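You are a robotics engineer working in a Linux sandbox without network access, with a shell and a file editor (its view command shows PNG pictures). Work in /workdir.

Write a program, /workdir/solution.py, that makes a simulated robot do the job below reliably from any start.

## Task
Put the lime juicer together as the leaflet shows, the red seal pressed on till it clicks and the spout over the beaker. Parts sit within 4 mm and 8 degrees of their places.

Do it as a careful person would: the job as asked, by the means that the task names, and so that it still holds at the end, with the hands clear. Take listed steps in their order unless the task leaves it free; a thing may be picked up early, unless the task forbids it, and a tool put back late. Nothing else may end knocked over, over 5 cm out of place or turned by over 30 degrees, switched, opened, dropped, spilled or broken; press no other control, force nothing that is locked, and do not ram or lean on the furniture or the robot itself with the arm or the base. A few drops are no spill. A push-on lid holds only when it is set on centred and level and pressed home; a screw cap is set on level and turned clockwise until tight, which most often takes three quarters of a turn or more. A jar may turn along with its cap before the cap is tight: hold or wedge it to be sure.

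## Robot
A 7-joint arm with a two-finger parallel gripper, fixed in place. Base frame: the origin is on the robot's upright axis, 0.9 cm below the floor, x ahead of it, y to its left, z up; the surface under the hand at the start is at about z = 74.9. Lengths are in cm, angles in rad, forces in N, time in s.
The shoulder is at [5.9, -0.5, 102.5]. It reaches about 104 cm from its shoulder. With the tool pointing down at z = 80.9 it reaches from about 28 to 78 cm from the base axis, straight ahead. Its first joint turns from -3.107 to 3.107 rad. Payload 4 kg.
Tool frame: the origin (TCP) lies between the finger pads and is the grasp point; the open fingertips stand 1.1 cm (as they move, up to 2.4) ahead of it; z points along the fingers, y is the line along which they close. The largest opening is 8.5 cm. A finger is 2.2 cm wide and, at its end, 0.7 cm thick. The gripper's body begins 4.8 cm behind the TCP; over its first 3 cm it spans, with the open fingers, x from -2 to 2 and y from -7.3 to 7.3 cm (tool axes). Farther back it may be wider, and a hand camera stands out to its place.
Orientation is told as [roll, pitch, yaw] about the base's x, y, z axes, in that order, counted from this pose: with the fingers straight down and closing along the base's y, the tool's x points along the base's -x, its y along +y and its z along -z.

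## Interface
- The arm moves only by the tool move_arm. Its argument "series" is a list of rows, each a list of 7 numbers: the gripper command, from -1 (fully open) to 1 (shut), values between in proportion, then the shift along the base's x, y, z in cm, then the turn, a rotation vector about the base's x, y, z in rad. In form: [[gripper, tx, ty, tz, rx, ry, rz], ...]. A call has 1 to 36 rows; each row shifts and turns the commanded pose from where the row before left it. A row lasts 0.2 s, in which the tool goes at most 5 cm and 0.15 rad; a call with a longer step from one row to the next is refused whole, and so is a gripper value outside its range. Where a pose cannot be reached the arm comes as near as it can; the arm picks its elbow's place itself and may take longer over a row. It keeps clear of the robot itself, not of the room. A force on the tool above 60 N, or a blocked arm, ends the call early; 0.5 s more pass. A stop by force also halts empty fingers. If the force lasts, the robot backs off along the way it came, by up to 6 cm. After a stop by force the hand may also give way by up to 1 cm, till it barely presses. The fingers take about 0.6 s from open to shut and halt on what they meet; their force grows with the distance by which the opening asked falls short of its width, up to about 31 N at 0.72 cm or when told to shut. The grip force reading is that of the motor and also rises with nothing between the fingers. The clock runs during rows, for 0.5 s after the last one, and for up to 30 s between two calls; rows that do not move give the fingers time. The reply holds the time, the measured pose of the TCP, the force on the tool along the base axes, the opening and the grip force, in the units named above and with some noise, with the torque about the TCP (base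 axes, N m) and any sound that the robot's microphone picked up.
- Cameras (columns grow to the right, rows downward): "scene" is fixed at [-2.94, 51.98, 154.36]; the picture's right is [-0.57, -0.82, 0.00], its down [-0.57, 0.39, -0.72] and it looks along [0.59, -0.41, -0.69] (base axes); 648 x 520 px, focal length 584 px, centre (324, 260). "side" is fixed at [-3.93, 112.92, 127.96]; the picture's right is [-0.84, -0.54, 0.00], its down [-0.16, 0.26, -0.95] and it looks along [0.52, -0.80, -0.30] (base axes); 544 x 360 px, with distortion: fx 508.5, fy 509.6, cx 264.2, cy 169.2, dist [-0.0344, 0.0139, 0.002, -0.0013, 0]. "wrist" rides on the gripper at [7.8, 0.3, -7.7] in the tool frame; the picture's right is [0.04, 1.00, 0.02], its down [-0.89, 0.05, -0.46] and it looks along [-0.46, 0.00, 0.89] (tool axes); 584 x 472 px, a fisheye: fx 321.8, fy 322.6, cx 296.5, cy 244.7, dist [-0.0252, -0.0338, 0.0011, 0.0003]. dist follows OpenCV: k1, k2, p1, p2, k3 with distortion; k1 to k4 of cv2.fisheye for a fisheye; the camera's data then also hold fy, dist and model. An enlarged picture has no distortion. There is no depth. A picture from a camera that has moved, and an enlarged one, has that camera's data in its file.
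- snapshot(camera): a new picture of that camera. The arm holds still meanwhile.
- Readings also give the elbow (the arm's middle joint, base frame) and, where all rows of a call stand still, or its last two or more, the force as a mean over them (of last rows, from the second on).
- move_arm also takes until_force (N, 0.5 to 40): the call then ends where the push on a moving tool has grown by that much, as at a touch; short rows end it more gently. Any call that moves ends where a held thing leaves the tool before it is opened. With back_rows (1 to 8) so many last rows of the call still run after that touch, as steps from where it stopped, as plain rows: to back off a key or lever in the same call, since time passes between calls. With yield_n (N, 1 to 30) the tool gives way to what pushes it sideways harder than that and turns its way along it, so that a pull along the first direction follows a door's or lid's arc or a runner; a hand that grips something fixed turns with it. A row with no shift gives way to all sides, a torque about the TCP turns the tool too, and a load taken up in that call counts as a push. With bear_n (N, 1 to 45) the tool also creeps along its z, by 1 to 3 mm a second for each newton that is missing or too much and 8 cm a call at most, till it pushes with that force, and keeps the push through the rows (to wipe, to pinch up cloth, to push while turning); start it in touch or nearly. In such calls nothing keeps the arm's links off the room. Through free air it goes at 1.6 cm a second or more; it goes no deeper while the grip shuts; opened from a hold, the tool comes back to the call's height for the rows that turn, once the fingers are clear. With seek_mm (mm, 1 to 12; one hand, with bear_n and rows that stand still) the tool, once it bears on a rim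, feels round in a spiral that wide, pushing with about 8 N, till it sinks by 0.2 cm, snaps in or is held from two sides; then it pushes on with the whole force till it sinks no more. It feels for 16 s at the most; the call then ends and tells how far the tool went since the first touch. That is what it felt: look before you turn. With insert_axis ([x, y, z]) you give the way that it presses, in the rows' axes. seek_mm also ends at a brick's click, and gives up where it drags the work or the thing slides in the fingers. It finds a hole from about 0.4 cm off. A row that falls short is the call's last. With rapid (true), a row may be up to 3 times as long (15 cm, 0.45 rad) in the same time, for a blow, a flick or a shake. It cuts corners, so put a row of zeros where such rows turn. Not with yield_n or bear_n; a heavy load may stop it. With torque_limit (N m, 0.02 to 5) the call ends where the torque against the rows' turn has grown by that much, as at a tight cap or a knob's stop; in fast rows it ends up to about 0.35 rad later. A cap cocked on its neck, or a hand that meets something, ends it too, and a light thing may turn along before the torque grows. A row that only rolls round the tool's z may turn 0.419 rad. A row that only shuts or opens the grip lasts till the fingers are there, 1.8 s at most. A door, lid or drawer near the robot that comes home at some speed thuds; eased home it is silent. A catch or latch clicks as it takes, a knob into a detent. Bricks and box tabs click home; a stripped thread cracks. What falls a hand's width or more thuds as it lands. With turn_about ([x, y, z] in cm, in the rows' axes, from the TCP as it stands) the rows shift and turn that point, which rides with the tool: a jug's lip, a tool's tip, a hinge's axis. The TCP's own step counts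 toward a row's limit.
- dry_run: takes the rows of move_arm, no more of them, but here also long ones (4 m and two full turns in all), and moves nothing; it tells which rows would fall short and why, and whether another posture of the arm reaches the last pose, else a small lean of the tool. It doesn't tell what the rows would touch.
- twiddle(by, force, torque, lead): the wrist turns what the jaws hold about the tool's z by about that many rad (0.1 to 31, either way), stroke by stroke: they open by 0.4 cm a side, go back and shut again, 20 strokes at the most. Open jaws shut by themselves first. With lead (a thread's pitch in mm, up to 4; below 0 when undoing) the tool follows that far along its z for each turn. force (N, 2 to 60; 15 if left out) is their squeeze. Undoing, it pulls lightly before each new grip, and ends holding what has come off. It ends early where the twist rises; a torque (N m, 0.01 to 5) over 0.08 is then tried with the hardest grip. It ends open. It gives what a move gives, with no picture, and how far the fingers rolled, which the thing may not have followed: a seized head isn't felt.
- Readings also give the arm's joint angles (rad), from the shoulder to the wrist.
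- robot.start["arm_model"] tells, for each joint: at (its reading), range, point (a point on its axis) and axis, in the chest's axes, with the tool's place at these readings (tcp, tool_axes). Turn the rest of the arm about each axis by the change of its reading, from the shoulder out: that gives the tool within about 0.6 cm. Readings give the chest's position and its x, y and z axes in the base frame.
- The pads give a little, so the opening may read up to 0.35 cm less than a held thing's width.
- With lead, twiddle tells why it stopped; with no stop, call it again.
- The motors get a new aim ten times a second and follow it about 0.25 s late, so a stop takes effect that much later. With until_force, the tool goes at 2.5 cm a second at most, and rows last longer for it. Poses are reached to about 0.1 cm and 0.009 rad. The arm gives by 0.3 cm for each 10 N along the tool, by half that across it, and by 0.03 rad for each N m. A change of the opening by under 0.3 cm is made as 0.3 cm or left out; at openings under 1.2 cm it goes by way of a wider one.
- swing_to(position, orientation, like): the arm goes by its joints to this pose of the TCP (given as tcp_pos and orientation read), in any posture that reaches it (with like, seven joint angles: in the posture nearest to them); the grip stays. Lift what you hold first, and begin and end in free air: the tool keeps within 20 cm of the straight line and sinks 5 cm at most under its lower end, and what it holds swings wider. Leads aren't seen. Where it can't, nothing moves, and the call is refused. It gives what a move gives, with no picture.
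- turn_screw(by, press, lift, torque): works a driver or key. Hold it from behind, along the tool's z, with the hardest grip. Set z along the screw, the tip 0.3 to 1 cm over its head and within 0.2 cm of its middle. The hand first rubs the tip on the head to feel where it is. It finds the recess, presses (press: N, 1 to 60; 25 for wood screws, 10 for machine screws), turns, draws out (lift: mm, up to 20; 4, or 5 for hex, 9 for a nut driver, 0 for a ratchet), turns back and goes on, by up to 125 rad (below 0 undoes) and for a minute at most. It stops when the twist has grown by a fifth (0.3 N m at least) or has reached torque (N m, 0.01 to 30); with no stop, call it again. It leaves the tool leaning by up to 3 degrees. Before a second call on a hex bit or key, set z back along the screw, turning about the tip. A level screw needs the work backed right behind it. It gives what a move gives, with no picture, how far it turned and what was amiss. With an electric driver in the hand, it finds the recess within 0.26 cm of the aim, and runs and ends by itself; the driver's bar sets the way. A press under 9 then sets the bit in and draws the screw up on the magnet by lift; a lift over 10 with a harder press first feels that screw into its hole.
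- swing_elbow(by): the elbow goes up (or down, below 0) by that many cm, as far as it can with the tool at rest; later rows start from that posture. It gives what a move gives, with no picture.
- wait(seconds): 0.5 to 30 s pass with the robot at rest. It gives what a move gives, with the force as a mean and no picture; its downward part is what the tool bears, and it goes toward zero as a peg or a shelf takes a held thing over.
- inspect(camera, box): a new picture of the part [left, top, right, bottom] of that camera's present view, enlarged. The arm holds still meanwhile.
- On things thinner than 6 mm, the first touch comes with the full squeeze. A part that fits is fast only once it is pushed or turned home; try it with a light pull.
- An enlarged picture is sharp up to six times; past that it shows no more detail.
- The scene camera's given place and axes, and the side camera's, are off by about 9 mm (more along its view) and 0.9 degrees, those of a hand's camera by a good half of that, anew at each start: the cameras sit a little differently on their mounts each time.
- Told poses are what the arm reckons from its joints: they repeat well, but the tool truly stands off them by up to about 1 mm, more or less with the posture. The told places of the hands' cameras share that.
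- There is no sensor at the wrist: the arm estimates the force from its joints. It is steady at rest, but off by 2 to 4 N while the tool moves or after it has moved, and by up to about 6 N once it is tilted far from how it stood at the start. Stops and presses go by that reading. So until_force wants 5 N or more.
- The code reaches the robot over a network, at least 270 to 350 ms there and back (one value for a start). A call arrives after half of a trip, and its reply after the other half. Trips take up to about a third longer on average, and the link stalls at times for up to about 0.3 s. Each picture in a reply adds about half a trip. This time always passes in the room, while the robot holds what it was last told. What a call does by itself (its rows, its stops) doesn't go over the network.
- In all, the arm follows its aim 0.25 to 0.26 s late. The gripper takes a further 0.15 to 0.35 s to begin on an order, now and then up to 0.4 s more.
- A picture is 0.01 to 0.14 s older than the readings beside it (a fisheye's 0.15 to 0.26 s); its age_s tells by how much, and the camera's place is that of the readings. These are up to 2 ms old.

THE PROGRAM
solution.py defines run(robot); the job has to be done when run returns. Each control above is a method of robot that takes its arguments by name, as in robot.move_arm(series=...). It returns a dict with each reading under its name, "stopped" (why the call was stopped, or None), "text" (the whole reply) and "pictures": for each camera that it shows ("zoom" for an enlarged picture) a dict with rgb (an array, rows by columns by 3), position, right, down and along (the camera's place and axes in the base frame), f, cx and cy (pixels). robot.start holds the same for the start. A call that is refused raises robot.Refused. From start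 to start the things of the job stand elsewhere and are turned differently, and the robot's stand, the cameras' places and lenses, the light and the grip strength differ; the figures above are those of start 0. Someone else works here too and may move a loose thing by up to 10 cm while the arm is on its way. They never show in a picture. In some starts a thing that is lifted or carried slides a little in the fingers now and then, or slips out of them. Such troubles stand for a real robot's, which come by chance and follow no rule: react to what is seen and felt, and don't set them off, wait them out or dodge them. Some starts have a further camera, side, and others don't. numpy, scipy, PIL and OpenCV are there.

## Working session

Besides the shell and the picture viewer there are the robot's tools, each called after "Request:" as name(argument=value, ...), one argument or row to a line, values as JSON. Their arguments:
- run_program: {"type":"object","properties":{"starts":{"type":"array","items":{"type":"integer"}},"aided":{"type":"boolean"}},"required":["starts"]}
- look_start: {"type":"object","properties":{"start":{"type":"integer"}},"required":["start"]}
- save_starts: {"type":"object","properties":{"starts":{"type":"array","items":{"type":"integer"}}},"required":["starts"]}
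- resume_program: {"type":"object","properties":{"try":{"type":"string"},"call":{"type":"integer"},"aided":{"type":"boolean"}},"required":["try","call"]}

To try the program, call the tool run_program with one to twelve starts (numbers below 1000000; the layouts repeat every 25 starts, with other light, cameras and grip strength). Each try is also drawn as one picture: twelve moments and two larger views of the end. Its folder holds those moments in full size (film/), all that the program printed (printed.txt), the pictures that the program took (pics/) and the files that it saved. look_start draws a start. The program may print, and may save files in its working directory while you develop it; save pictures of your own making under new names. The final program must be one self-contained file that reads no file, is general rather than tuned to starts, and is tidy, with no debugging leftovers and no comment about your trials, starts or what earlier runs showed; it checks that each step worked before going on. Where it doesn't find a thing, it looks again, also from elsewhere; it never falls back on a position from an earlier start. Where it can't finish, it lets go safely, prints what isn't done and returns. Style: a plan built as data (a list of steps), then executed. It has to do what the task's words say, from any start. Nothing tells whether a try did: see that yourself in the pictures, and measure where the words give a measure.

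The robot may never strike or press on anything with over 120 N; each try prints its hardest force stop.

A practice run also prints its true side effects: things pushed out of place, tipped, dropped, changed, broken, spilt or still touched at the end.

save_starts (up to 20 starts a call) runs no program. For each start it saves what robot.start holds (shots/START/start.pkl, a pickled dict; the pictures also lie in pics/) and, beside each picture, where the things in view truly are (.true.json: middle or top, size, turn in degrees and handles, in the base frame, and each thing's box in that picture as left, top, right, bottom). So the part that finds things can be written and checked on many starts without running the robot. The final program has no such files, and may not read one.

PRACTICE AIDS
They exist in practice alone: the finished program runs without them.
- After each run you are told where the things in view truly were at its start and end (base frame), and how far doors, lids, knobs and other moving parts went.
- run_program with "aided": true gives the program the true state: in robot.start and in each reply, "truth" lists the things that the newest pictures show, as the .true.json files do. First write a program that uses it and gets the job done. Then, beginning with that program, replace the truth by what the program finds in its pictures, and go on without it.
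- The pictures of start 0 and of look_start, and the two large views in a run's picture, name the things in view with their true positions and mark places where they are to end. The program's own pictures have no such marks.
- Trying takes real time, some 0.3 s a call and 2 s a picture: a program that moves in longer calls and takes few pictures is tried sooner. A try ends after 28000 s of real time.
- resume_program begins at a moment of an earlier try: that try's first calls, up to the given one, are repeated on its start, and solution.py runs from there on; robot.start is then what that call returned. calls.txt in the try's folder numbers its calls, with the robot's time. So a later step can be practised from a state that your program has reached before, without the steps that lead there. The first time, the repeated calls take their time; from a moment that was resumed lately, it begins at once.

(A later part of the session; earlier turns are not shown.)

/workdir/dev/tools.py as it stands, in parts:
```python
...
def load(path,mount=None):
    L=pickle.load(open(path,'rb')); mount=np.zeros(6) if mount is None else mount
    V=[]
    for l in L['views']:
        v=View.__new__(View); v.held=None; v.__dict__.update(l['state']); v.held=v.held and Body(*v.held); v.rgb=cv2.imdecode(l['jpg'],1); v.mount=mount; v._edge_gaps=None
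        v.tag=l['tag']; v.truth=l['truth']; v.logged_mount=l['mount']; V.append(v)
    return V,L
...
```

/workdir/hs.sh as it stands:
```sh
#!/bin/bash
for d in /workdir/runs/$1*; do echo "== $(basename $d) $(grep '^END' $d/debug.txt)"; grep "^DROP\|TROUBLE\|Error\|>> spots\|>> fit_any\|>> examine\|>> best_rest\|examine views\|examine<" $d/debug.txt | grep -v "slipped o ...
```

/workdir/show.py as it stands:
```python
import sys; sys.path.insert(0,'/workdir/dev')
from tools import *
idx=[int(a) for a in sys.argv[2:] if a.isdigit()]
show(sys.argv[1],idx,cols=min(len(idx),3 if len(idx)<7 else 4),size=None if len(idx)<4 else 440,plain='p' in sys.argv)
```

```bash
cd /workdir && cat dev/src/p1_shapes.py
```

```text
"""Puts the lime juicer together as its leaflet shows.

The hand camera finds each thing by matching its edges to a model of its shape.
Each step of PLAN picks one part, measures how it sits in the fingers, sets it
on its seat and looks whether it sits there. Units: cm, rad, N.
"""
from contextlib import suppress
from dataclasses import dataclass, replace
from functools import cache
from itertools import product

import cv2
import numpy as np
from numpy.linalg import inv as inverse
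from scipy.ndimage import gaussian_filter1d
from scipy.spatial.transform import Rotation

# ---------------------------------------------------------------- poses

UP = np.array([0.0, 0.0, 1.0])
FLIP = np.diag([1.0, -1.0, -1.0])
FAR = 4.0  # clearances are counted up to this distance


def pose(position=(0, 0, 0), turn=(0, 0, 0)):
    """4 x 4 matrix from a position and a rotation vector."""
    matrix = np.eye(4)
    matrix[:3, :3] = Rotation.from_rotvec(turn).as_matrix()
    matrix[:3, 3] = position
    return matrix


def spin(angle):
    return pose(turn=UP * angle)


def raised(matrix, height):
    return pose(UP * height) @ matrix


def apply(matrix, points):
    return points @ matrix[:3, :3].T + matrix[:3, 3]


def unapply(matrix, points):
    return (points - matrix[:3, 3]) @ matrix[:3, :3]


def unit(vectors):
    return vectors / (np.linalg.norm(vectors, axis=-1, keepdims=True) + 1e-12)


def wrap(angle, period=2 * np.pi):
    return (angle + period / 2) % period - period / 2


def yaw_of(matrix):
    return np.arctan2(matrix[1, 0], matrix[0, 0])


def tilt_of(matrix):
    return np.arccos(np.clip(matrix[2, 2], -1, 1))


def turn_between(start, end):
    return Rotation.from_matrix(end[:3, :3] @ start[:3, :3].T).as_rotvec()


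def between(start, end, share):
    matrix = pose(turn=share * turn_between(start, end)) @ start
    matrix[:3, 3] = (start + share * (end - start))[:3, 3]
    return matrix


def hand_pose(position, heading, lean, roll=0.0):
    """Tool pose with the camera's side toward `heading` and the fingers leaning that way."""
    matrix = pose(position)
    matrix[:3, :3] = Rotation.from_euler("ZYX", [heading, -lean, roll]).as_matrix() @ FLIP
    return matrix


def hand_angles(matrix):
    """Heading, lean and roll of a tool pose."""
    return Rotation.from_matrix(matrix[:3, :3] @ FLIP).as_euler("ZYX") * [1, -1, 1]


def circle(radius, height, angles):
    return np.c_[radius * np.cos(angles), radius * np.sin(angles), np.full(len(angles), height)]


# ---------------------------------------------------------------- shapes
# An edge sample is four vectors: its point, its tangent and the two faces that leave it.


def line_samples(start, end, face_a, face_b):
    count = int(np.clip(np.linalg.norm(end - start) / 0.22, 1, 14))
    share = (np.arange(count)[:, None] + 0.5) / count
    return np.stack(np.broadcast_arrays(start + share * (end - start), unit(end - start), face_a, face_b), 1)


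class Round:
    """A closed profile of (radius, height) corners, swept round an upright axis."""

    CELL = 0.02

    def __init__(self, profile, at=(0, 0), notch=0.0, smooth=(), opaque=True):
        self.profile = np.array(profile, float)
        self.at = np.array([*at, 0.0])
        self.notch, self.smooth, self.opaque = notch, smooth, opaque
        self.origin = np.array([-0.2, self.profile[:, 1].min() - 0.2])
        columns, rows = ((self.profile.max(0) + FAR - self.origin) / self.CELL).astype(int)
        corners = np.where((self.profile == 0) & [True, False], self.origin, self.profile)
        section = np.zeros((rows, columns), np.uint8)
        cv2.fillPoly(section, [np.round((corners - self.origin) / self.CELL).astype(np.int32)], 1)
        self.core = cv2.erode(section, np.ones((5, 5), np.uint8)) > 0
        with_underside = np.maximum.accumulate(section[::-1])[::-1]
        self.gaps = cv2.distanceTransform(1 - with_underside, cv2.DIST_L2, 5) * self.CELL

    def radius(self, x, y):
        radius = np.hypot(x, y)
        return np.where(x > radius * np.cos(self.notch), 99, radius) if self.notch else radius

    def look_up(self, table, points):
        radius = self.radius(points[..., 0] - self.at[0], points[..., 1] - self.at[1])
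        column = np.clip((radius - self.origin[0]) / self.CELL + 0.5, 0, table.shape[1] - 1)
        row = np.clip((points[..., 2] - self.origin[1]) / self.CELL + 0.5, 0, table.shape[0] - 1)
        return table[row.astype(int), column.astype(int)]

    def contains(self, points):
        return self.look_up(self.core, points)

    def gap(self, points):
        """Distance to the solid or to the space right under it."""
        return self.look_up(self.gaps, points)

    def corners(self):
        return zip(np.roll(self.profile, 1, 0), self.profile, np.roll(self.profile, -1, 0))

    def edges(self, eye):
        eye = eye - self.at
        for index, (before, here, after) in enumerate(self.corners()):
            if here[0] > 0:
                count = int(np.clip(here[0] * 22, 20, 72))
                angles = self.notch + (np.arange(count) + 0.5) / count * 2 * (np.pi - self.notch)
                if index in self.smooth:  # a rounded corner shows only where the surface turns away from the eye
                    facing = [(circle(rise, -run, angles) * (eye - circle(*here, angles))).sum(1) > 0
                              for run, rise in (here - before, after - here)]
                    angles = angles[facing[0] != facing[1]]
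                ring = circle(*here, angles)
                yield np.stack([ring + self.at, circle(1, 0, angles + np.pi / 2),
                                circle(*before, angles) - ring, circle(*after, angles) - ring], 1)
            run, rise = after - here
            if abs(rise) < 0.25 or here[0] + after[0] == 0 or index in self.smooth:
                continue
            grazing = (here[0] - run / rise * (here[1] - eye[2])) / (np.hypot(*eye[:2]) + 1e-9)
            sides = [self.notch, -self.notch] if self.notch else []
            if abs(grazing) < 1:
                sides += list(np.arctan2(eye[1], eye[0]) + np.arccos(grazing) * np.array([1, -1]))
            for start, end in zip(circle(*here, np.array(sides)), circle(*after, np.array(sides))):
                inward = -start * [1, 1, 0]
                yield line_samples(start + self.at, end + self.at, inward, inward)


class Hexagon(Round):
    """The profile's radius is the distance to the flats, one of which faces +x."""

    def radius(self, x, y):
        return np.maximum(abs(x), 0.5 * abs(x) + 0.866 * abs(y))

    def outline(self, radius, height):
        return circle(radius / 0.866, height, np.radians(np.arange(30, 390, 60)))

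    def edges(self, eye):
        for corners in self.corners():
            if corners[1][0] == 0:
                continue
            before, here, after = (self.outline(*corner) + self.at for corner in corners)
            for k in range(-1, len(here) - 1):
                faces = [(other[k] + other[k + 1] - here[k] - here[k + 1]) / 2 for other in (before, after)]
                yield line_samples(here[k], here[k + 1], *faces)
                if abs(after[k, 2] - here[k, 2]) > 0.25:
                    yield line_samples(here[k], after[k], here[k - 1] - here[k], here[k + 1] - here[k])


class Block(Hexagon):
    """A box that is longer along x than along y."""

    def __init__(self, x, y, z):
        half = (y[1] - y[0]) / 2
        self.stretch = (x[1] - x[0]) / 2 - half
        super().__init__([(0, z[0]), (half, z[0]), (half, z[1]), (0, z[1])], (np.mean(x), np.mean(y)))

    def radius(self, x, y):
        return np.maximum(abs(x) - self.stretch, abs(y))

    def outline(self, radius, height):
        return np.array([[1, 1, 1], [-1, 1, 1], [-1, -1, 1], [1, -1, 1]]) * [radius + self.stretch, radius, height]


class Ribs(Round):
    """Twelve ribs whose crests follow the profile, one of them toward +x."""

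    def radius(self, x, y):
        return np.hypot(x, y) / (1 - 0.17 * abs(np.sin(6 * np.arctan2(y, x))))

    def edges(self, eye):
        angles = np.arange(12) * np.pi / 6
        for _, here, after in self.corners():
            if here[0] * after[0] > 0:
                crests = circle(*here, angles)
                grooves = [circle(0.85 * here[0], here[1], angles + side * np.pi / 12) - crests for side in (1, -1)]
                for rib in zip(crests, circle(*after, angles), *grooves):
                    yield line_samples(*rib)


class Card:
    """The leaflet: a card that stands on the y axis and leans toward +x."""

    HALF, DEPTH, HEIGHT = 21.5, 18.6, 27.2
    opaque = True

    def __init__(self):
        self.slope = np.array([self.DEPTH, 0, self.HEIGHT])
        self.across = np.array([0, self.HALF, 0])
        self.normal = unit(np.array([-self.HEIGHT, 0, self.DEPTH]))

    def gap(self, points):
        return np.maximum.reduce([points @ self.normal, abs(points[..., 1]) - self.HALF,
                                  points[..., 2] - self.HEIGHT, points[..., 0] - self.DEPTH])

    def contains(self, points):
        return self.gap(points) < -0.3

    def edges(self, eye):
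        corners = [self.across, -self.across, self.slope - self.across, self.slope + self.across]
        for k in range(-2, 2):
            face = corners[k + 2] - corners[k + 1]
            yield line_samples(corners[k], corners[k + 1], face, face)


class Shape:
    """A thing at its nominal size, standing on z = 0. `repeat` is the turn after which it looks the same."""

    def __init__(self, *solids, repeat=0.0):
        self.solids, self.repeat = solids, repeat
        self.points = self.edges(np.array([0, 0, 99.0]))[:, 0]
        self.low, self.high = self.points.min(0), self.points.max(0)
        self.radius, self.height = self.high[1], self.high[2]

    def edges(self, eye):
        return np.concatenate([samples for solid in self.solids for samples in solid.edges(eye)])


SHAPES = {
    "base": Shape(
        Round([(0, 0), (6.8, 0), (6.8, 1.3), (6.57, 1.38), (6.57, 12), (1.4, 12), (1.4, 13.15), (0, 13.15)]),
        Round([(6.15, 12), (6.58, 12), (6.58, 13.4), (6.3, 13.4), (6.15, 13.2)], notch=0.188),
        Hexagon([(0, 13.15), (0.5, 13.15), (0.5, 16.3), (0.33, 16.6), (0, 16.6)]),
        Block((4, 14), (-3.8, 3.8), (0, 0.8)),
        Round([(2.95, 0.8), (3.4, 0.8), (3.4, 1.5), (3.1, 1.6), (2.95, 1.42)], at=(10.2, 0)),
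        repeat=2 * np.pi),
    "beaker": Shape(Round([(0, 0.05), (2.8, 0.05), (2.8, 8.5), (2.67, 8.5), (2.67, 0.3), (0, 0.3)])),
    "seal": Shape(Round([(0.63, 0.08), (1.3, 0.08), (1.3, 0.79), (1.2, 0.9), (0.735, 0.9), (0.63, 0.79)])),
    "bowl": Shape(
        Round([(1.55, 0.12), (6, 0.12), (6, 4.17), (5.7, 4.17), (5.7, 0.4), (1.85, 0.4), (1.85, 2.58), (1.55, 2.58)]),
        Block((5.9, 9.38), (-0.95, 0.95), (0.2, 0.45)),
        Block((5.9, 9.38), (0.73, 0.95), (0.45, 1.35)),
        Block((5.9, 9.38), (-0.95, -0.73), (0.45, 1.35)),
        repeat=2 * np.pi),
    "sieve": Shape(Round([(2.1, 0.04), (5.5, 0.04), (5.55, 1.72), (5.99, 1.72), (5.99, 1.97), (5.58, 1.97),
                          (5.56, 2.95), (5.47, 3.1), (5.35, 3.1), (5.25, 0.2), (2.1, 0.2)])),
    "coupling": Shape(Hexagon([(0.535, 0.05), (1, 0.05), (1, 3), (0.85, 3.2), (0.535, 3.2)]), repeat=np.pi / 3),
    "cone": Shape(
        Round([(0, 0.03), (2.8, 0.03), (2.8, 1.05), (2.25, 1.97), (1.85, 2.9), (1.2, 3.87), (0, 4.5)],
              smooth=(2, 3, 4, 5)),
        Ribs([(0, 1.1), (2.8, 1.1), (2.63, 1.97), (2.21, 2.9), (1.43, 3.87), (0.4, 4.5), (0, 4.5)]),
        repeat=np.pi / 6),
    "guard": Shape(Round([(5.7, 0.08), (6, 0.08), (6, 4.93), (5.7, 4.93)], opaque=False)),
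    "lid": Shape(Round([(0, 0), (5.55, 0), (5.55, 0.65), (6.1, 0.65), (6.1, 0.96), (1.09, 1.38), (1.09, 2.6),
                        (1.29, 2.6), (1.29, 3.38), (1.15, 3.5), (0, 3.5)])),
    "leaflet": Shape(Card(), repeat=2 * np.pi),
}


@dataclass
class Body:
    """A shape at its place in the base frame."""

    name: str
    pose: np.ndarray
    scale: float

    @property
    def shape(self):
        return SHAPES[self.name]

    @property
    def position(self):
        return self.pose[:3, 3]

    @property
    def height(self):
        return self.shape.height * self.scale

    @property
    def top(self):
        return self.points[:, 2].max()

    @property
    def middle(self):
        return self.to_world(UP * self.shape.height / 2)

    @property
    def points(self):
        return self.to_world(self.shape.points)

    def at(self, matrix):
        return replace(self, pose=matrix)

    def moved(self, change):
        return self.at(change @ self.pose)

    def flipped(self):
        return self.at(self.pose @ pose(UP * self.height, (np.pi, 0, 0)))

    def to_world(self, points):
        return apply(self.pose, points * self.scale)

    def to_local(self, points):
        return unapply(self.pose, points) / self.scale

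    def edges(self, eye):
        samples = self.shape.edges(self.to_local(eye)) * self.scale @ self.pose[:3, :3].T
        samples[:, 0] += self.position
        return samples

    def gap(self, points):
        """Distance of each point from the body, FAR at the most."""
        local = self.to_local(points)
        near = ((local > self.shape.low - [FAR, FAR, 99]) & (local < self.shape.high + FAR)).all(-1)
        gaps = np.full(near.shape, FAR)
        gaps[near] = np.minimum.reduce([solid.gap(local[near]) for solid in self.shape.solids]) * self.scale
        return np.minimum(gaps, FAR)

    def hides(self, points, eye):
        """Which of the points lie behind the body, seen from the eye."""
        local = self.to_local(points)
        rays = unit(self.to_local(eye) - local)
        enter, leave = ray_spans(local, rays, self.shape.low - 0.1, self.shape.high + 0.1)
        hidden = leave > enter
        if hidden.any():
            stride = 1.0 if self.name == "leaflet" else 0.07
            steps = enter[hidden, None] + np.arange(0.04, (leave - enter)[hidden].max() + stride, stride)
            walk = (local[hidden, None] + steps[..., None] * rays[hidden, None]).astype(np.float32)
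            hidden[hidden] = sum(solid.contains(walk).any(1) for solid in self.shape.solids if solid.opaque) > 0
        return hidden


def ray_spans(starts, rays, low, high):
    """Where each ray enters and leaves a box; it misses if it leaves first."""
    rays = np.where(abs(rays) < 1e-9, 1e-9, rays)
    first, second = (low - starts) / rays, (high - starts) / rays
    return np.maximum(np.minimum(first, second).max(-1), 0), np.maximum(first, second).min(-1)


# ---------------------------------------------------------------- the hand

FULL_OPENING = 8.5
PAD_HALF_WIDTH = 1.1
LENS = np.array([8.1, 0.0, -7.7])  # about where the hand camera is, in the tool frame
HOUSING = [((-2, -4.3, -7.8), (2, 4.3, -4.8)), ((-3.9, -4.3, -14), (3.9, 4.3, -7.8)),
           ((-5.8, -2.5, -13.5), (-3.6, 2.5, -8.8)), ((4.5, -2.2, -13.2), (10.6, 2.2, -7.2)),
           ((3.9, -4.7, -18.5), (7.5, 4.7, -13.5)), ((-4.3, -4.3, -34), (4.3, 4.3, -14))]


def fingertip(opening):
    """How far the fingertips stand ahead of the TCP; the fingers swing on links."""
    return np.sqrt(5.75 ** 2 - (opening / 2 - 0.57) ** 2) - 3.3


def finger_boxes(opening):
    """Boxes (low, high) in the tool frame that hold the pads, the fingers and their links."""
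    half, tip = opening / 2, fingertip(opening)
    pieces = [(1.1, half, half + 0.72, tip - 3.75, tip),
              (1.1, half + 0.72, half + 1.35, tip - 3.75, tip - 0.6),
              (1.95, half, half + 2.2, tip - 4.5, tip - 3.75),
              (1.95, max(half - 1.2, 0), half + 3.1, tip - 5.7, tip - 4.5),
              (1.95, 0, min(half + 4.4, 7.3), tip - 7, tip - 5.7),
              (1.95, 0, 7.0, -9.5, tip - 7)]
    return [((-x, min(side * inner, side * outer), back), (x, max(side * inner, side * outer), front))
            for x, inner, outer, back, front in pieces for side in (1, -1)]


def box_points(boxes, spacing):
    """Points on the faces of the boxes."""
    clouds = []
    for low, high in boxes:
        axes = [np.linspace(a, b, int(np.ceil((b - a) / spacing)) + 1) for a, b in zip(low, high)]
        grid = np.stack(np.meshgrid(*axes), -1).reshape(-1, 3)
        clouds.append(grid[(np.isclose(grid, low) | np.isclose(grid, high)).any(1)])
    return np.concatenate(clouds)
```

```bash
cd /workdir && N=70 ./hs.sh 022_start130 | cut -c1-140; grep -A30 '>> review' runs/022_start130/debug.txt | grep FIT | cut -c1-200; python - <<'E'
import pickle
L=pickle.load(open('/workdir/runs/022_start130/log.pkl','rb'))['views']
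p=None
for i,v in enumerate(L):
    c=v['truth']['beaker']['centre']
    if c!=p: print(i,v['tag'],c)
    p=c
print(len(L))
E
```

```text
== 022_start130 END cpu 208
DROP beaker 5 16
spots [[-0.1, 0.0, 2.6], [-3.3, -1.7, 11.7], [-0.6, 6.0, 11.7]]
faw [19, 20]  m 0.65/0.66 [ 55.19 -32.88 76.43] tilt 91 | truth [55.2, -32.9, 76.4] tilt 90
FIT beaker examine views [19, 20, 21] m 0.62/0.58 n 378
FIT beaker examine views [19, 20, 21] m 0.55/0.53 n 339
examine [ 55.2 -32.87 76.45] tilt 90 | truth [55.2, -32.9, 76.4] tilt 90
best_rest tool [ 47.69 -30.28 81.31] [ 0.79 0.85 -0. ] tilt 0.02
faw [25, 26]  m 0.74/0.71 [ 47.95 -29.88 77.84] tilt 0 | truth [48.0, -29.9, 77.8] tilt 0
FIT beaker examine views [25, 26, 27] m 0.77/0.71 n 435
FIT beaker examine views [25, 26, 27] m 0.71/0.64 n 266
examine [ 47.94 -29.87 77.85] tilt 0 | truth [48.0, -29.9, 77.8] tilt 0
DROP seal 4 13
spots [[-0.1, -0.2, -0.0], [-4.3, 9.8, 13.1], [-1.6, 1.3, 13.1]]
faw [45, 46]  m 0.33/0.25 [105.11 -27.93 73.22] tilt 60 | truth [57.2, -3.7, 75.0] tilt 90
faw [47, 48]  m 0.60/0.58 [57.23 -3.66 75.04] tilt 90 | truth [57.2, -3.7, 75.0] tilt 90
examine [57.23 -3.66 75.04] tilt 90 | truth [57.2, -3.7, 75.0] tilt 90
best_rest tool [ 51.6 -24.64 76.78] [ 1.05 1.15 -0. ] tilt 0.88
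faw [52, 53]  m 0.77/0.77 [ 51.62 -24.58 74.19] tilt 2 | truth [51.6, -24.6, 74.2] tilt 180
examine [ 51.61 -24.57 74.25] tilt 0 | truth [51.6, -24.6, 74.2] tilt 180
DROP bowl 12 22
spots [[-1.2, 0.0, 2.2], [6.8, 12.5, 0.1], [-4.2, 3.0, 11.3]]
faw [72, 73]  m 0.73/0.73 [ 73.41 -27.65 76.91] tilt 13 | truth [74.8, -28.4, 76.8] tilt 13
examine [ 73.41 -27.65 76.91] tilt 13 | truth [74.8, -28.4, 76.8] tilt 13
DROP sieve 5 14
spots [[12.5, -21.3, -0.2], [0.3, 0.2, -0.2], [-1.0, -21.3, 12.9]]
faw [92, 93]  m 0.76/0.74 [68.11 5.73 75.31] tilt 0 | truth [68.1, 5.7, 75.2] tilt 0
examine [68.11 5.73 75.29] tilt 0 | truth [68.1, 5.7, 75.2] tilt 0
DROP coupling 3 15
spots [[31.2, -0.5, 3.7], [34.2, 3.0, -0.3], [-9.5, -18.2, -0.3]]
faw [112, 113]  m 0.75/0.71 [ 47.93 -18.89 75.31] tilt 0 | truth [47.9, -18.9, 75.3] tilt 0
FIT coupling examine views [112, 113, 114] m 0.75/0.67 n 343
FIT coupling examine views [112, 113, 114] m 0.67/0.55 n 312
examine [ 47.93 -18.91 75.34] tilt 0 | truth [47.9, -18.9, 75.3] tilt 0
DROP cone 3 18
spots [[-3.9, -39.6, -0.9], [5.1, -33.6, -0.9], [3.1, -40.6, 1.0]]
faw [133, 134]  m 0.64/0.64 [ 38.51 -13.25 75.9 ] tilt 0 | truth [38.5, -13.3, 75.9] tilt 0
examine [ 38.51 -13.24 75.93] tilt 0 | truth [38.5, -13.3, 75.9] tilt 0
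DROP guard 13 22
spots [[0.4, -0.1, 0.8], [56.3, -24.9, -1.1], [56.3, -0.6, 0.8]]
faw [153, 154]  m 0.74/0.74 [ 50.72 -39.99 76.12] tilt 0 | truth [50.7, -40.0, 76.1] tilt 0
examine [ 50.72 -39.99 76.16] tilt 0 | truth [50.7, -40.0, 76.1] tilt 0
DROP lid 13 20
spots [[-0.0, 1.0, -0.4], [-21.8, -25.0, -0.4], [-17.8, -18.0, 17.3]]
faw [173, 174]  m 0.88/0.88 [61.85 -1.84 75.4 ] tilt 0 | truth [61.9, -1.9, 75.4] tilt 0
examine [61.85 -1.84 75.48] tilt 0 | truth [61.9, -1.9, 75.4] tilt 0
FIT beaker review views [185] m 0.71/0.72 n 111 d [-0.18  0.37 -0.02] rot [-0.6 -0.4 -0. ]  | vs truth [-9.24 -5.74  1.5 ]
FIT bowl review views [185] m 0.85/0.85 n 129 d [0.11 0.09 0.01] rot [ 0.  -0.1 -0.8]  | vs truth [ 0.1   0.08 -0.03] yaw -0.7
FIT guard review views [185] m 0.00/0.00 n 7 d [0. 0. 0.] rot [0. 0. 0.]  | vs truth [-0.02 -0.03 -0.03]
FIT lid review views [185] m 0.92/0.93 n 128 d [ 0.01  0.   -0.01] rot [ 0.1  0.  -0. ]  | vs truth [ 0.04 -0.01  0.04]
0 overview [39.6, -25.1, 77.8]
14 overview [55.2, -32.9, 76.4]
25 look_at [48.0, -29.9, 77.8]
31 measure_held [73.2, -25.5, 85.8]
32 measure_held [71.5, -22.8, 80.4]
34 check_seat [71.5, -22.7, 78.8]
61 check_seat [71.5, -22.8, 78.8]
67 overview [80.6, -16.6, 76.4]
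186
```

```bash
cd /workdir && cat dev/src/p2_vision.py
```

```text
# ---------------------------------------------------------------- pictures

DIRECTIONS = 8  # edge directions that are told apart
LEAST_SPAN = 14.0  # an enlarged picture shows at least this much of the scene


class View:
    """A picture of the hand camera. `mount` (shift, turn) corrects its told place and is shared by all views."""

    def __init__(self, picture, mount):
        self.rgb = np.asarray(picture["rgb"], np.uint8)
        self.size = np.array(self.rgb.shape[1::-1])
        self.focal = np.array([picture["f"], picture.get("fy", picture["f"])])
        self.centre = np.array([picture["cx"], picture["cy"]]) - 0.5
        self.model, self.dist = picture.get("model"), picture.get("dist")
        axes = np.c_[picture["right"], picture["down"], picture["along"]]
        self.told = pose(picture["position"], Rotation.from_matrix(axes).as_rotvec())
        self.mount = mount
        self.tool = self.opening = self.held = None  # what the hand hides
        self._edge_gaps = None

    @property
    def pose(self):
        return self.told @ pose(self.mount[:3], self.mount[3:])

    def pixels(self, local):
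        """Pixels of points given in the camera's frame."""
        flat = local[..., :2] / np.maximum(local[..., 2:], 1e-3)
        if self.model == "fisheye":
            radius = np.hypot(flat[..., 0], flat[..., 1]) + 1e-9
            angle = np.arctan(radius)
            flat = flat * (angle * np.polyval([*self.dist[::-1], 1], angle ** 2) / radius)[..., None]
        elif self.model:
            flat = flat * np.polyval([*self.dist[1::-1], 1], np.minimum((flat ** 2).sum(-1), 3))[..., None]
        return flat * self.focal + self.centre

    def project(self, points):
        return self.pixels(unapply(self.pose, points))

    def frames(self, pixels):
        """Which pixels lie well inside the picture and inside a fisheye's circle."""
        inside = ((pixels > 4) & (pixels < self.size - 5)).all(-1)
        if self.model == "fisheye":
            inside &= np.linalg.norm(pixels - self.centre, axis=-1) < 0.535 * self.size[0]
        return inside

    def shows(self, points, bodies=()):
        """Which points are in the picture and hidden neither by the hand nor by the bodies."""
        eye = self.pose[:3, 3]
        seen = self.frames(self.project(points))
        local = unapply(self.tool, points)
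        rays = unapply(self.tool, eye) - local
        for low, high in finger_boxes(self.opening) + HOUSING[:2]:
            enter, leave = ray_spans(local, rays, np.subtract(low, 0.12), np.add(high, 0.12))
            seen &= leave < enter
        for body in bodies:
            seen[seen] = ~body.hides(points[seen], eye)
        if self.held and self.held.name not in [body.name for body in bodies]:
            column, row = self.project(points[seen]).astype(int).T
            seen[seen] = self.cover([self.held])[row, column] == 0
        return seen

    def cover(self, bodies, trunk=False):
        """A mask of the pixels that the bodies, or only their round trunks, take up."""
        mask = np.zeros(self.rgb.shape[:2], np.float32)
        for body in bodies:
            for solid in body.shape.solids[:1 if trunk else None]:
                pixels = self.project(body.to_world(np.concatenate(list(solid.edges(UP * 99)))[:, 0]))
                if solid.opaque and self.frames(pixels).any():
                    cv2.fillConvexPoly(mask, cv2.convexHull(np.clip(pixels, -2000, 2000).astype(np.int32)), 1)
        return mask

    def box_round(self, points):
        """The box to enlarge so that it shows the points, or None if they are out of sight."""
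        local = unapply(self.pose, points[self.frames(self.project(points))])
        if len(local) < 10:
            return None
        flat = local[:, :2] / local[:, 2:]
        margin = np.maximum(0.07, (LEAST_SPAN / local[:, 2].mean() - np.ptp(flat, axis=0)) / 2)
        (left, top), (right, bottom) = flat.min(0) - margin, flat.max(0) + margin
        corners = self.pixels(np.array([[[left, top, 1], [left, bottom, 1]], [[right, top, 1], [right, bottom, 1]]]))
        low = np.clip([corners[0, :, 0].max(), corners[:, 0, 1].max()], 0, self.size - 24)
        high = np.clip([corners[1, :, 0].min(), corners[:, 1, 1].min()], low + 24, self.size)
        return [int(value) for value in (*low, *high)]

    @property
    def edge_gaps(self):
        """For each edge direction, every pixel's distance from the nearest such edge."""
        if self._edge_gaps is None:
            soft = cv2.GaussianBlur(self.rgb.astype(np.float32), (0, 0), 0.9)
            dx, dy = cv2.Sobel(soft, -1, 1, 0), cv2.Sobel(soft, -1, 0, 1)
            channel = (dx ** 2 + dy ** 2).argmax(2)[..., None]
            dx, dy = (np.take_along_axis(slope, channel, 2)[..., 0] for slope in (dx, dy))
            edges = cv2.Canny(dx.astype(np.int16), dy.astype(np.int16), 14, 32, L2gradient=True) > 0
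            direction = np.arctan2(dy, dx) / np.pi * DIRECTIONS
            self._edge_gaps = np.stack([cv2.distanceTransform(
                np.uint8(~(edges & (abs(wrap(direction - k, DIRECTIONS)) < 0.9))), cv2.DIST_L2, 3)
                for k in range(DIRECTIONS)]).clip(0, 999).astype(np.float16)
        return self._edge_gaps

    def nearest_edges(self, pixels, normals, reach):
        """Offset along its normal and strength (0 to 1) of the likeliest edge near each pixel."""
        offsets = np.arange(-np.ceil(2.5 * reach) - 3, np.ceil(2.5 * reach) + 3.1, 0.5)
        image, along = self.rgb.astype(np.float32), normals[:, ::-1] * [1, -1]
        colours = 0
        for shift in (-2, -0.7, 0.7, 2):
            spots = (pixels + shift * along)[:, None] + offsets[:, None] * normals[:, None]
            colours = colours + cv2.remap(image, spots.astype(np.float32), None, cv2.INTER_LINEAR,
                                          borderMode=cv2.BORDER_REPLICATE) / 4
        slope = 2 * np.linalg.norm(gaussian_filter1d(colours, 1.4, axis=1, order=1), axis=2)
        left, middle, right = slope[:, :-2], slope[:, 1:-1], slope[:, 2:]
        strength = ((middle > left) & (middle >= right)) * middle ** 2 / (middle ** 2 + 7.0 ** 2)
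        best = np.arange(len(pixels)), (strength * np.exp(-0.5 * (offsets[1:-1] / reach) ** 2)).argmax(1)
        between = (left[best] - right[best]) / (left[best] - 2 * middle[best] + right[best] - 1e-6)
        return offsets[1:-1][best[1]] + 0.25 * np.clip(between, -1, 1), strength[best]


# ---------------------------------------------------------------- fitting a body to pictures

LEAST_MATCH = 0.33


def doubt(shift=0.0, rise=0.0, tilt=0.0, yaw=0.0, size=0.0, mount=0.0):
    """How far off a guess may be: the body's place, turn and size, then the camera's mount."""
    return np.r_[shift * np.ones(2), rise, tilt * np.ones(2), yaw, size, mount * np.repeat([0.45, 0.008], 3)]


class Outline:
    """The edges that one view shows of a body and its riders. Those against a background count the most."""

    def __init__(self, view, body, riders, others):
        self.view = view
        samples = np.concatenate([member.edges(view.pose[:3, 3]) for member in (body, *riders)])
        samples = samples[view.shows(samples[:, 0], [body, *riders, *others])]
        self.points = body.to_local(samples[:, 0])
        pixels = view.project(samples[:, 0])
        tangent, face_a, face_b = (100 * (view.project(samples[:, 0] + samples[:, k] / 100) - pixels)
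                                   for k in (1, 2, 3))
        self.normals = unit(tangent)[:, ::-1] * [1, -1]
        side_a, side_b = (face_a * self.normals).sum(1), (face_b * self.normals).sum(1)
        self.weights = np.where(side_a * side_b > 0, 1, np.where(np.minimum(abs(side_a), abs(side_b)) > 3, 0.5, 0.1))
        angles = np.arctan2(self.normals[:, 1], self.normals[:, 0])
        self.directions = np.round(angles / np.pi * DIRECTIONS).astype(int) % DIRECTIONS


class Fit:
    """Moves a guessed body and what rides on it, within its doubt, until its edges lie on those of the pictures.

    `body` is the result, `match` the share of its edges that the pictures bear out (`worst`: that of
    the worst picture), `seen` how many edge samples were in sight and `mount_change` the camera's correction.
    """

    def __init__(self, guess, views, spread, others=(), riders=(), pivot=None):
        self.guess, self.views, self.others, self.riders = guess, views, others, riders
        self.pivot = guess.pose @ pose(UP * guess.height / 2) if pivot is None else pivot
        self.basis = np.diag(spread)[(spread > 0) & ((np.arange(len(spread)) != 5) | (guess.shape.repeat > 0))]
        self.body, self.mount_change = guess, np.zeros(6)
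        self.match = self.worst = 0.0
        state = np.zeros(len(self.basis))
        if not self._trace(state):
            return
        starts = [state, *self._search(state)]
        state = max((self._settle(start, (3, 2, 1.4, 1)) for start in starts), key=self._merit)
        if not self._trace(state):
            return
        state = self._settle(state, (1.6, 1.2, 1, 1))
        self.body, self.mount_change = self._unpack(state)
        matched = np.split(self._matched(state), np.cumsum([len(o.points) for o in self.outlines[:-1]], dtype=int))
        self.match = sum(map(np.sum, matched)) / self.seen
        self.worst = min((own.sum() + 5) / (o.weights.sum() + 5) for own, o in zip(matched, self.outlines))

    @property
    def evidence(self):
        """Grows with each edge sample that is borne out and shrinks with each that is not."""
        return (self.match - LEAST_MATCH) * self.seen

    def _unpack(self, state):
        change = state @ self.basis
        moved = self.pivot @ pose(change[:3], change[3:6]) @ inverse(self.pivot) @ self.guess.pose
        return Body(self.guess.name, moved, self.guess.scale * (1 + change[6])), change[7:]

    def _trace(self, state):
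        body = self._unpack(state)[0]
        riders = [rider.moved(body.pose @ inverse(self.guess.pose)) for rider in self.riders]
        outlines = [Outline(view, body, riders, self.others) for view in self.views]
        self.outlines = [outline for outline in outlines if len(outline.points)]
        self.seen = sum(outline.weights.sum() for outline in self.outlines)
        return self.seen >= 12

    def _pixels(self, state):
        body, change = self._unpack(state)
        mount = self.views[0].mount + change
        mount = pose(mount[:3], mount[3:])
        return [o.view.pixels(unapply(o.view.told @ mount, body.to_world(o.points))) for o in self.outlines]

    def _linearise(self, state):
        """Each outline's pixels and how they move with the state."""
        pixels = self._pixels(state)
        nudged = [self._pixels(state + 1e-3 * step) for step in np.eye(len(state))]
        return pixels, [np.stack([n[k] - own for n in nudged], -1) / 1e-3 for k, own in enumerate(pixels)]

    def _edges(self, pixels, reach):
        found = [o.view.nearest_edges(own, o.normals, reach) for o, own in zip(self.outlines, pixels)]
        offsets, strengths = np.concatenate(found, 1)
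        return offsets, strengths * np.concatenate([o.weights for o in self.outlines])

    def _matched(self, state):
        offsets, weights = self._edges(self._pixels(state), 1.2)
        return weights * np.exp(-0.5 * (offsets / 1.2) ** 2)

    def _merit(self, state):
        return self._matched(state).sum() / self.seen - 0.002 * state @ state

    def _search(self, state):
        """A few good, distinct starting states, from a swarm that closes in on the pictures' edges."""
        random = np.random.default_rng(0)
        pixels, slopes = self._linearise(state)
        motion = np.concatenate([np.einsum("nd,ndk->nk", o.normals, s) for o, s in zip(self.outlines, slopes)])
        stiffness = motion.T @ motion / len(motion)
        picks = [random.random(len(o.weights)) < o.weights * 260 / self.seen for o in self.outlines]
        swarm = random.normal(size=(2500, len(state)))
        for reach in np.geomspace(np.clip(np.sqrt(np.trace(stiffness)) / 3, 2, 10), 1.3, 7):
            score = 0
            for outline, own, slope, pick in zip(self.outlines, pixels, slopes, picks):
                spots = own[pick, :, None] + slope[pick] @ swarm.T + 0.5
                column, row = (np.clip(spots[:, k], 0, outline.view.size[k] - 1).astype(int) for k in (0, 1))
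                gaps = outline.view.edge_gaps[outline.directions[pick, None], row, column].astype(np.float32)
                score = score + (1 / (1 + (gaps / reach) ** 2)).sum(0)
            score = score / max(sum(map(np.sum, picks)), 1) - 0.002 * (swarm ** 2).sum(1)
            ranked, leaders = swarm[np.argsort(-score)[:300]], []
            while len(ranked) and len(leaders) < 20:
                leaders.append(ranked[0])
                apart = ranked - ranked[0]
                ranked = ranked[((apart @ stiffness) * apart).sum(1) > reach ** 2]
            scatter = np.linalg.inv(stiffness * len(state) / (1.5 * reach) ** 2 + 4 * np.eye(len(state)))
            parents = np.array(leaders)[(random.random(900) ** 2 * len(leaders)).astype(int)]
            swarm = np.r_[leaders, parents + random.normal(size=parents.shape) @ np.linalg.cholesky(scatter).T]
        return state + leaders[:4]

    def _settle(self, state, reaches):
        """Robust least squares on the distances to the nearest edges."""
        for reach in reaches:
            pixels, slopes = self._linearise(state)
            motion = np.concatenate([np.einsum("nd,ndk->nk", o.normals, s) for o, s in zip(self.outlines, slopes)])
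            offsets, weights = self._edges(pixels, reach)
            step = np.zeros(len(state))
            for _ in range(5):
                weighted = motion.T * (weights / (1 + ((offsets - motion @ step) / reach) ** 2) ** 2)
                step = np.linalg.solve(weighted @ motion + 2 * np.eye(len(state)), weighted @ offsets - 2 * state)
            state = state + step
        return state
```

```bash
cd /workdir && python show.py 022_start130 185 184 && cp /tmp/a.png /tmp/b.png; python show.py 022_start130 185 184 p; python -c "
import cv2,numpy as np
cv2.imwrite('/tmp/a.png',np.vstack([cv2.imread('/tmp/a.png'),cv2.imread('/tmp/b.png')]))"
```

```text
(no output)
```

View /tmp/a.png

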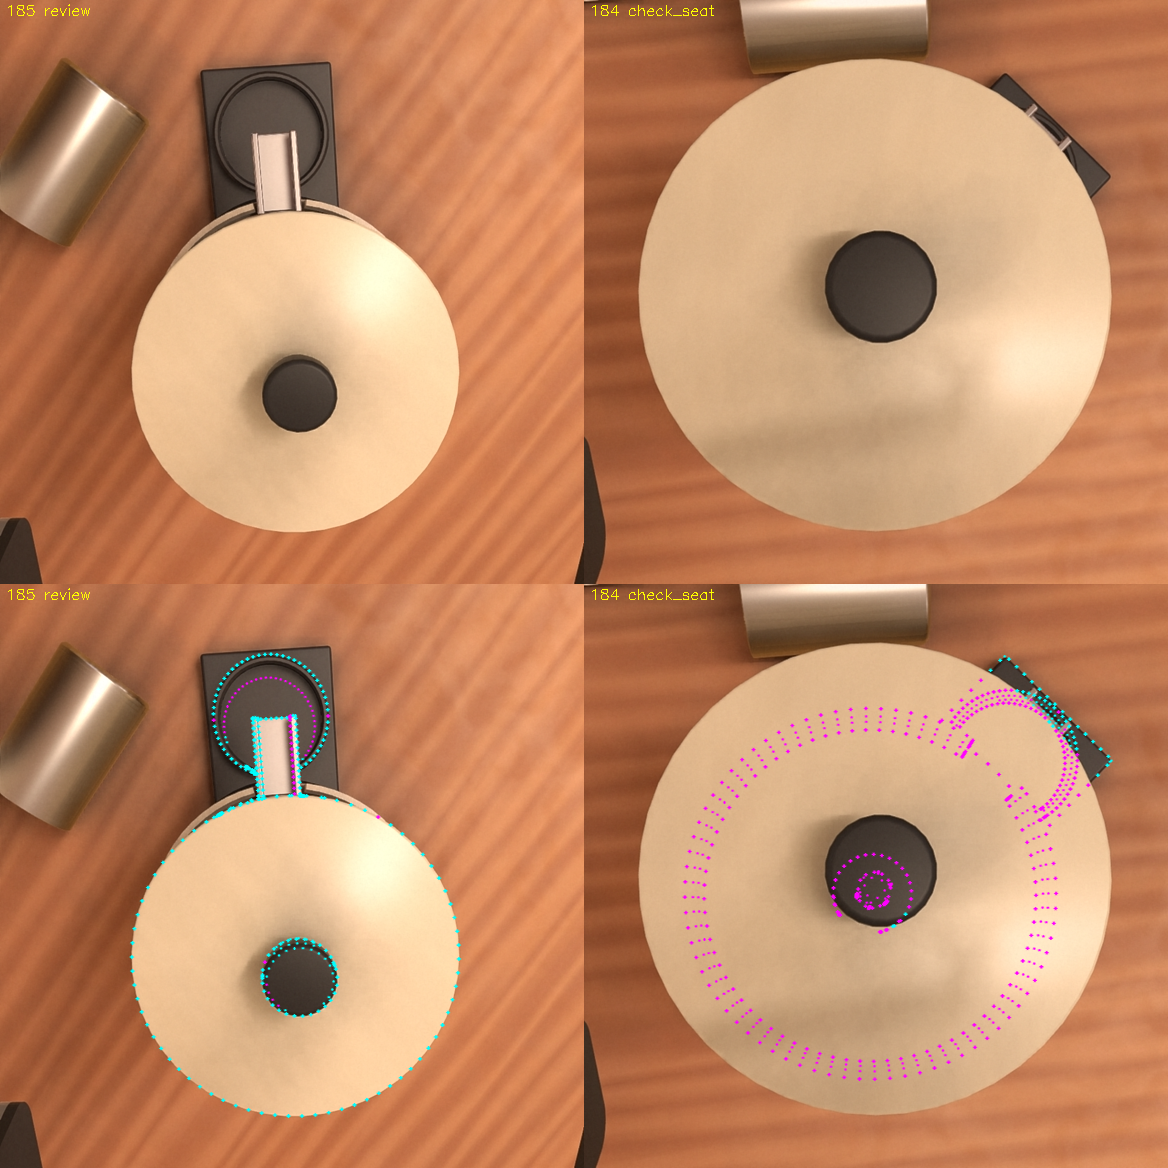

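```bash
cd /workdir && cp -r dev/src dev/src_v3 && cat dev/tools.py dev/ed.py dev/t_lying.py dev/exp_drop.py; sed -n 1,40p dev/basic.py
```

```text
import sys,glob,pickle,time,numpy as np,cv2
sys.path.insert(0,'/workdir/dev')
from basic import axes,tool_R
open('/tmp/sol.py','w').write(''.join(open(f).read() for f in sorted(glob.glob('/workdir/dev/src/p*.py'))))
sys.path.insert(0,'/tmp')
from sol import *
import sol
np.set_printoptions(precision=3,suppress=True,linewidth=200)
def mkview(l,mount):
    T=np.eye(4);T[:3,:3]=tool_R(l['ori']);T[:3,3]=l['tcp']; return View(l['pic'],T,l['w'],mount)
def tbody(n,t,s): return Body(n,pose([*t['c'][:2],t['z0']],UP*t['yaw']),s)
def draw(v,bodies,others=(),size=None):
    im=v.rgb.copy()
    for b in bodies:
        o=Outline(v,b,[],[x for x in list(bodies)+list(others) if x is not b]); o.pixels=v.project(b.to_world(o.points))
        if not len(o.points): continue
        off,st=v.nearest_edges(o.pixels,o.normals,1.2)
        for u,w,d,s in zip(o.pixels,o.weights,off,st):
            if w>.2: cv2.circle(im,tuple(np.round(u*16).astype(int)),20 if w==1 else 10,(0,255,255) if abs(d)<1.2 and s>.3 else (255,0,255),-1,cv2.LINE_AA,4)
    im=np.pad(im,((0,584-im.shape[0]),(0,0),(0,0)))
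    return im if size is None else cv2.resize(im,(size,size),interpolation=cv2.INTER_AREA)
def sheet(ims,cols,out='/tmp/a.png'):
    ims=list(ims);ims+=[ims[0]*0]*(-len(ims)%cols)
    cv2.imwrite(out,np.vstack([np.hstack(ims[i:i+cols]) for i in range(0,len(ims),cols)])[...,::-1])
def load(path,mount=None):
    L=pickle.load(open(path,'rb')); mount=np.zeros(6) if mount is None else mount
    V=[]
    for l in L['views']:
        v=View.__new__(View); v.held=None; v.__dict__.update(l['state']); v.held=v.held and Body(*v.held); v.rgb=cv2.imdecode(l['jpg'],1); v.mount=mount; v._edge_gaps=None
        v.tag=l['tag']; v.truth=l['truth']; v.logged_mount=l['mount']; V.append(v)
    return V,L
def truths(T):
    s=T['base']['size'][0]/20.8; A=axes(T.values())
    return {n:tbody(n,t,s) for n,t in A.items() if n in SHAPES and n!='leaflet'}
CAP={int(p.split('start')[1].split('/')[0]):p for p in sorted(glob.glob('/workdir/runs/0*_start1??/log.pkl')) if p.split('/')[3][:3] in('008','009','010')}
def show(run,idx,cols=3,size=None,plain=False):
    V,L=load(glob.glob('/workdir/runs/%s*/log.pkl'%run)[0]); ims=[]
    for i in idx:
        v=V[i]; v.mount=L['views'][-1]['mount']; F={f[0]:Body(*f[:3]) for f in L['views'][i].get('fits',[])}
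        im=draw(v,[] if plain else list(F.values()),size=size); cv2.putText(im,'%d %s'%(i,v.tag),(5,15),0,.5,(255,255,0),1); ims.append(im)
    sheet(ims,cols)
def sub(path, old, new):
    s = open(path).read()
    assert s.count(old) == 1, (path, old, s.count(old))
    open(path, 'w').write(s.replace(old, new))
def cut(path, start, end, new):
    """replace from start marker up to (not including) end marker"""
    s = open(path).read()
    assert s.count(start) == 1, (path, start, s.count(start))
    a = s.index(start); b = s.index(end, a + 1) if end else len(s)
    open(path, 'w').write(s[:a] + new + s[b:])
p1, p2, p3, p4, p5, p6 = ['/workdir/dev/src/' + n for n in ('p1_shapes.py', 'p2_vision.py', 'p3_search.py', 'p4_arm.py', 'p5_plan.py', 'p6_job.py')]
import sys; sys.path.insert(0,'/workdir/dev')
from tools import *
class FakeRobot:
    def __init__(s,n): s.start=pickle.load(open('/workdir/shots/%d/start.pkl'%n,'rb'))
def setup(run,idx,start):
    V,L=load(glob.glob('/workdir/runs/%s*/log.pkl'%run)[0])
    arm=Arm(FakeRobot(start%25)); room=Room(arm)
    H=L['views'][idx]['hunt']
    for b in H[1:]: room.bodies[b[0]]=Body(*b)
    f=L['views'][idx]['fits'][0]; part=Body(*f[:3]); room.bodies[part.name]=part
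    room.table=room.bodies['base'].position[2]; room.scale=room.bodies['base'].scale
    return V,L,arm,room,part
if __name__=='__main__':
    V,L,arm,room,part=setup('018_start111',121,111)
    step=[s for s in PLAN if s.part==part.name][0]
    print(part.pose, room.table, arm.bearing(part.middle), {n:b.middle.round(1).tolist() for n,b in room.bodies.items()})
    print(part.points[:,2].min()-room.table)
    for grip in step.grips:
      for lean in np.arange(-1.8,2.3,.15):
        hold=hold_on(grip,part.scale,grip.heading,lean,0)
        for k in range(6):
            tool=part.pose@spin(k*np.pi/3)@hold
            p=arm.to_polar(tool)
            if abs(p[5])<.22:
                pts,w=hand_points(round(grip.width*part.scale+.7,1)); c=apply(tool,pts)
                print(grip.width,'%.2f'%lean,k,p.round(2),'strain',arm.strain(tool),arm.strain(raised(tool,7)),'table %.2f'%((c[:,2]-w).min()-room.table),'free %.2f'%room.clearance(c,w,room.others(part.name)),'self %.2f'%(part.at(part.pose@spin(k*np.pi/3)).gap(c)-w).min())
# ---- experiment: let each part fall somewhere on its way, photograph where it ends
def _run(robot):
    rng = np.random.default_rng(int(abs(robot.start['tcp_pos'][0] * 1000 + TRUTH['base']['centre'][0] * 77)))
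    job = Job(robot); arm, room, eyes = job.arm, job.room, job.eyes
    for _ in range(3):
        try: eyes.survey(); break
        except Trouble: job.back_off()
    for step in PLAN:
        try:
            job.fetch(step)
            hover = job.seat(replace(step, onto='base')) @ spin(job.grasp.place.turn); hover[2, 3] = room.skyline + 3
            if step.hover: hover[:3, 3] = room.bodies["base"].to_world(np.array(step.hover))
            poses = [m for leg in room._best_route(job.tool_for(hover)) if leg for m in leg + leg[-1:]][:33]
            k = int(rng.integers(1, len(poses) - 1)); w = arm.opening; arm.held = None
            trail = [arm.aim, *poses[:k + 3]] + [poses[:k + 3][-1]] * 2
            rows = [[arm.command if i < k else max(1 - 2 * (w + .8) / 8.5, -1), *(b - a)[:3, 3], *turn_between(a, b)] for i, (a, b) in enumerate(zip(trail, trail[1:]))]
            arm.aim = trail[-1]; arm._note(robot.move_arm(series=np.array(rows).tolist()))
            at = arm.pose[:3, 3]; job.back_off(); first = len(LOG); eyes.survey(); t = TRUTH[step.part]
            c = np.array(t['centre']); dummy = Body('guard', pose(c - 2 * UP), 1.5 if t['size'][0] > 8 else 1.0)
            if c[2] > 60 and (t['tilt'] > 2 or step.part not in room.bodies):
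                for h in (-1.0, 1.0): eyes.look_at(dummy, 24, h, 0.1)
            dbg('DROP', step.part, 'row', k, len(poses), 'at', at, 'now', c, 'tilt', t['tilt'], 'foot %.1f' % (t['foot_top_z'][0] - room.table), 'found', step.part in room.bodies, 'views', first, len(LOG))
            LOG[first]['drop'] = dict(part=step.part, at=at, end=len(LOG), bodies={n: (b.name, b.pose, b.scale) for n, b in room.bodies.items()}, table=room.table, scale=room.scale)
        except Trouble:
            arm.held = None; job.back_off()
            with suppress(Trouble): eyes.survey()
_seat = Job.seat
Job.seat = lambda self, step: _seat(self, replace(step, onto='base'))
import numpy as np, pickle, time, os
from scipy.spatial.transform import Rotation as Rot
DOWN=np.diag([-1.,1,-1])
def tool_R(o): return Rot.from_euler('xyz',o).as_matrix()@DOWN
def Rz(a): return Rot.from_rotvec([0,0,a]).as_matrix()
def Ry(a): return Rot.from_rotvec([0,a,0]).as_matrix()
def Rx(a): return Rot.from_rotvec([a,0,0]).as_matrix()
class A:
    def __init__(s,robot):
        s.r=robot; s.last=robot.start; s.g=-1; s.log=[]
        s.p=np.array(s.last['tcp_pos']); s.R=tool_R(s.last['orientation'])
    def sync(s):
        s.p=np.array(s.last['tcp_pos']); s.R=tool_R(s.last['orientation'])
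    def go(s,p=None,R=None,g=None,step=4.,still=0,show=True,**kw):
        p=s.p if p is None else np.array(p,float); R=s.R if R is None else R
        if g is not None: s.g=g
        d=p-s.p; w=Rot.from_matrix(R@s.R.T).as_rotvec()
        n=int(max(1,np.ceil(np.linalg.norm(d)/step),np.ceil(np.linalg.norm(w)/0.14)))
        rows=[[s.g,*(d/n),*(w/n)]]*n+[[s.g,0,0,0,0,0,0]]*still
        t=time.time()
        s.last=s.r.move_arm(series=[list(map(float,r)) for r in rows],**kw)
        s.p=p;s.R=R
        if show: print('GO',p.round(2),'%.1fs'%(time.time()-t),list(s.last.get('pictures',{})),' | '.join(l for l in s.last['text'].split('\n') if not l.startswith('chest')))
        if s.last['stopped']: s.sync()
        return s.last
    def snap(s,tag,cam='wrist',box=None):
        t=time.time()
        r=s.r.snapshot(camera=cam) if box is None else s.r.inspect(camera=cam,box=[int(b) for b in box])
        p=list(r['pictures'].values())[0]
        s.log.append(dict(tag=tag,pic=p,tcp=s.last['tcp_pos'],ori=s.last['orientation'],q=s.last['joint angles'],w=s.last['grip_width'],truth=r.get('truth')))
        print('SNAP',tag,'%.1fs'%(time.time()-t),list(r.keys()) if len(s.log)<3 else '',r['text'][:80])
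        return p
    def save(s): pickle.dump(s.log,open('log.pkl','wb'))
def project(c,P):
    d=np.atleast_2d(P)-c['position']; x=d@c['right'];y=d@c['down'];z=d@c['along']
    if c.get('model')=='fisheye':
        r=np.hypot(x,y)+1e-12; t=np.arctan2(r,z); k=c['dist']
        td=t*(1+k[0]*t**2+k[1]*t**4+k[2]*t**6+k[3]*t**8); a=x*td/r;b=y*td/r
    else: a=x/z;b=y/z
    return np.c_[c['f']*a+c['cx'],c.get('fy',c['f'])*b+c['cy']]
```

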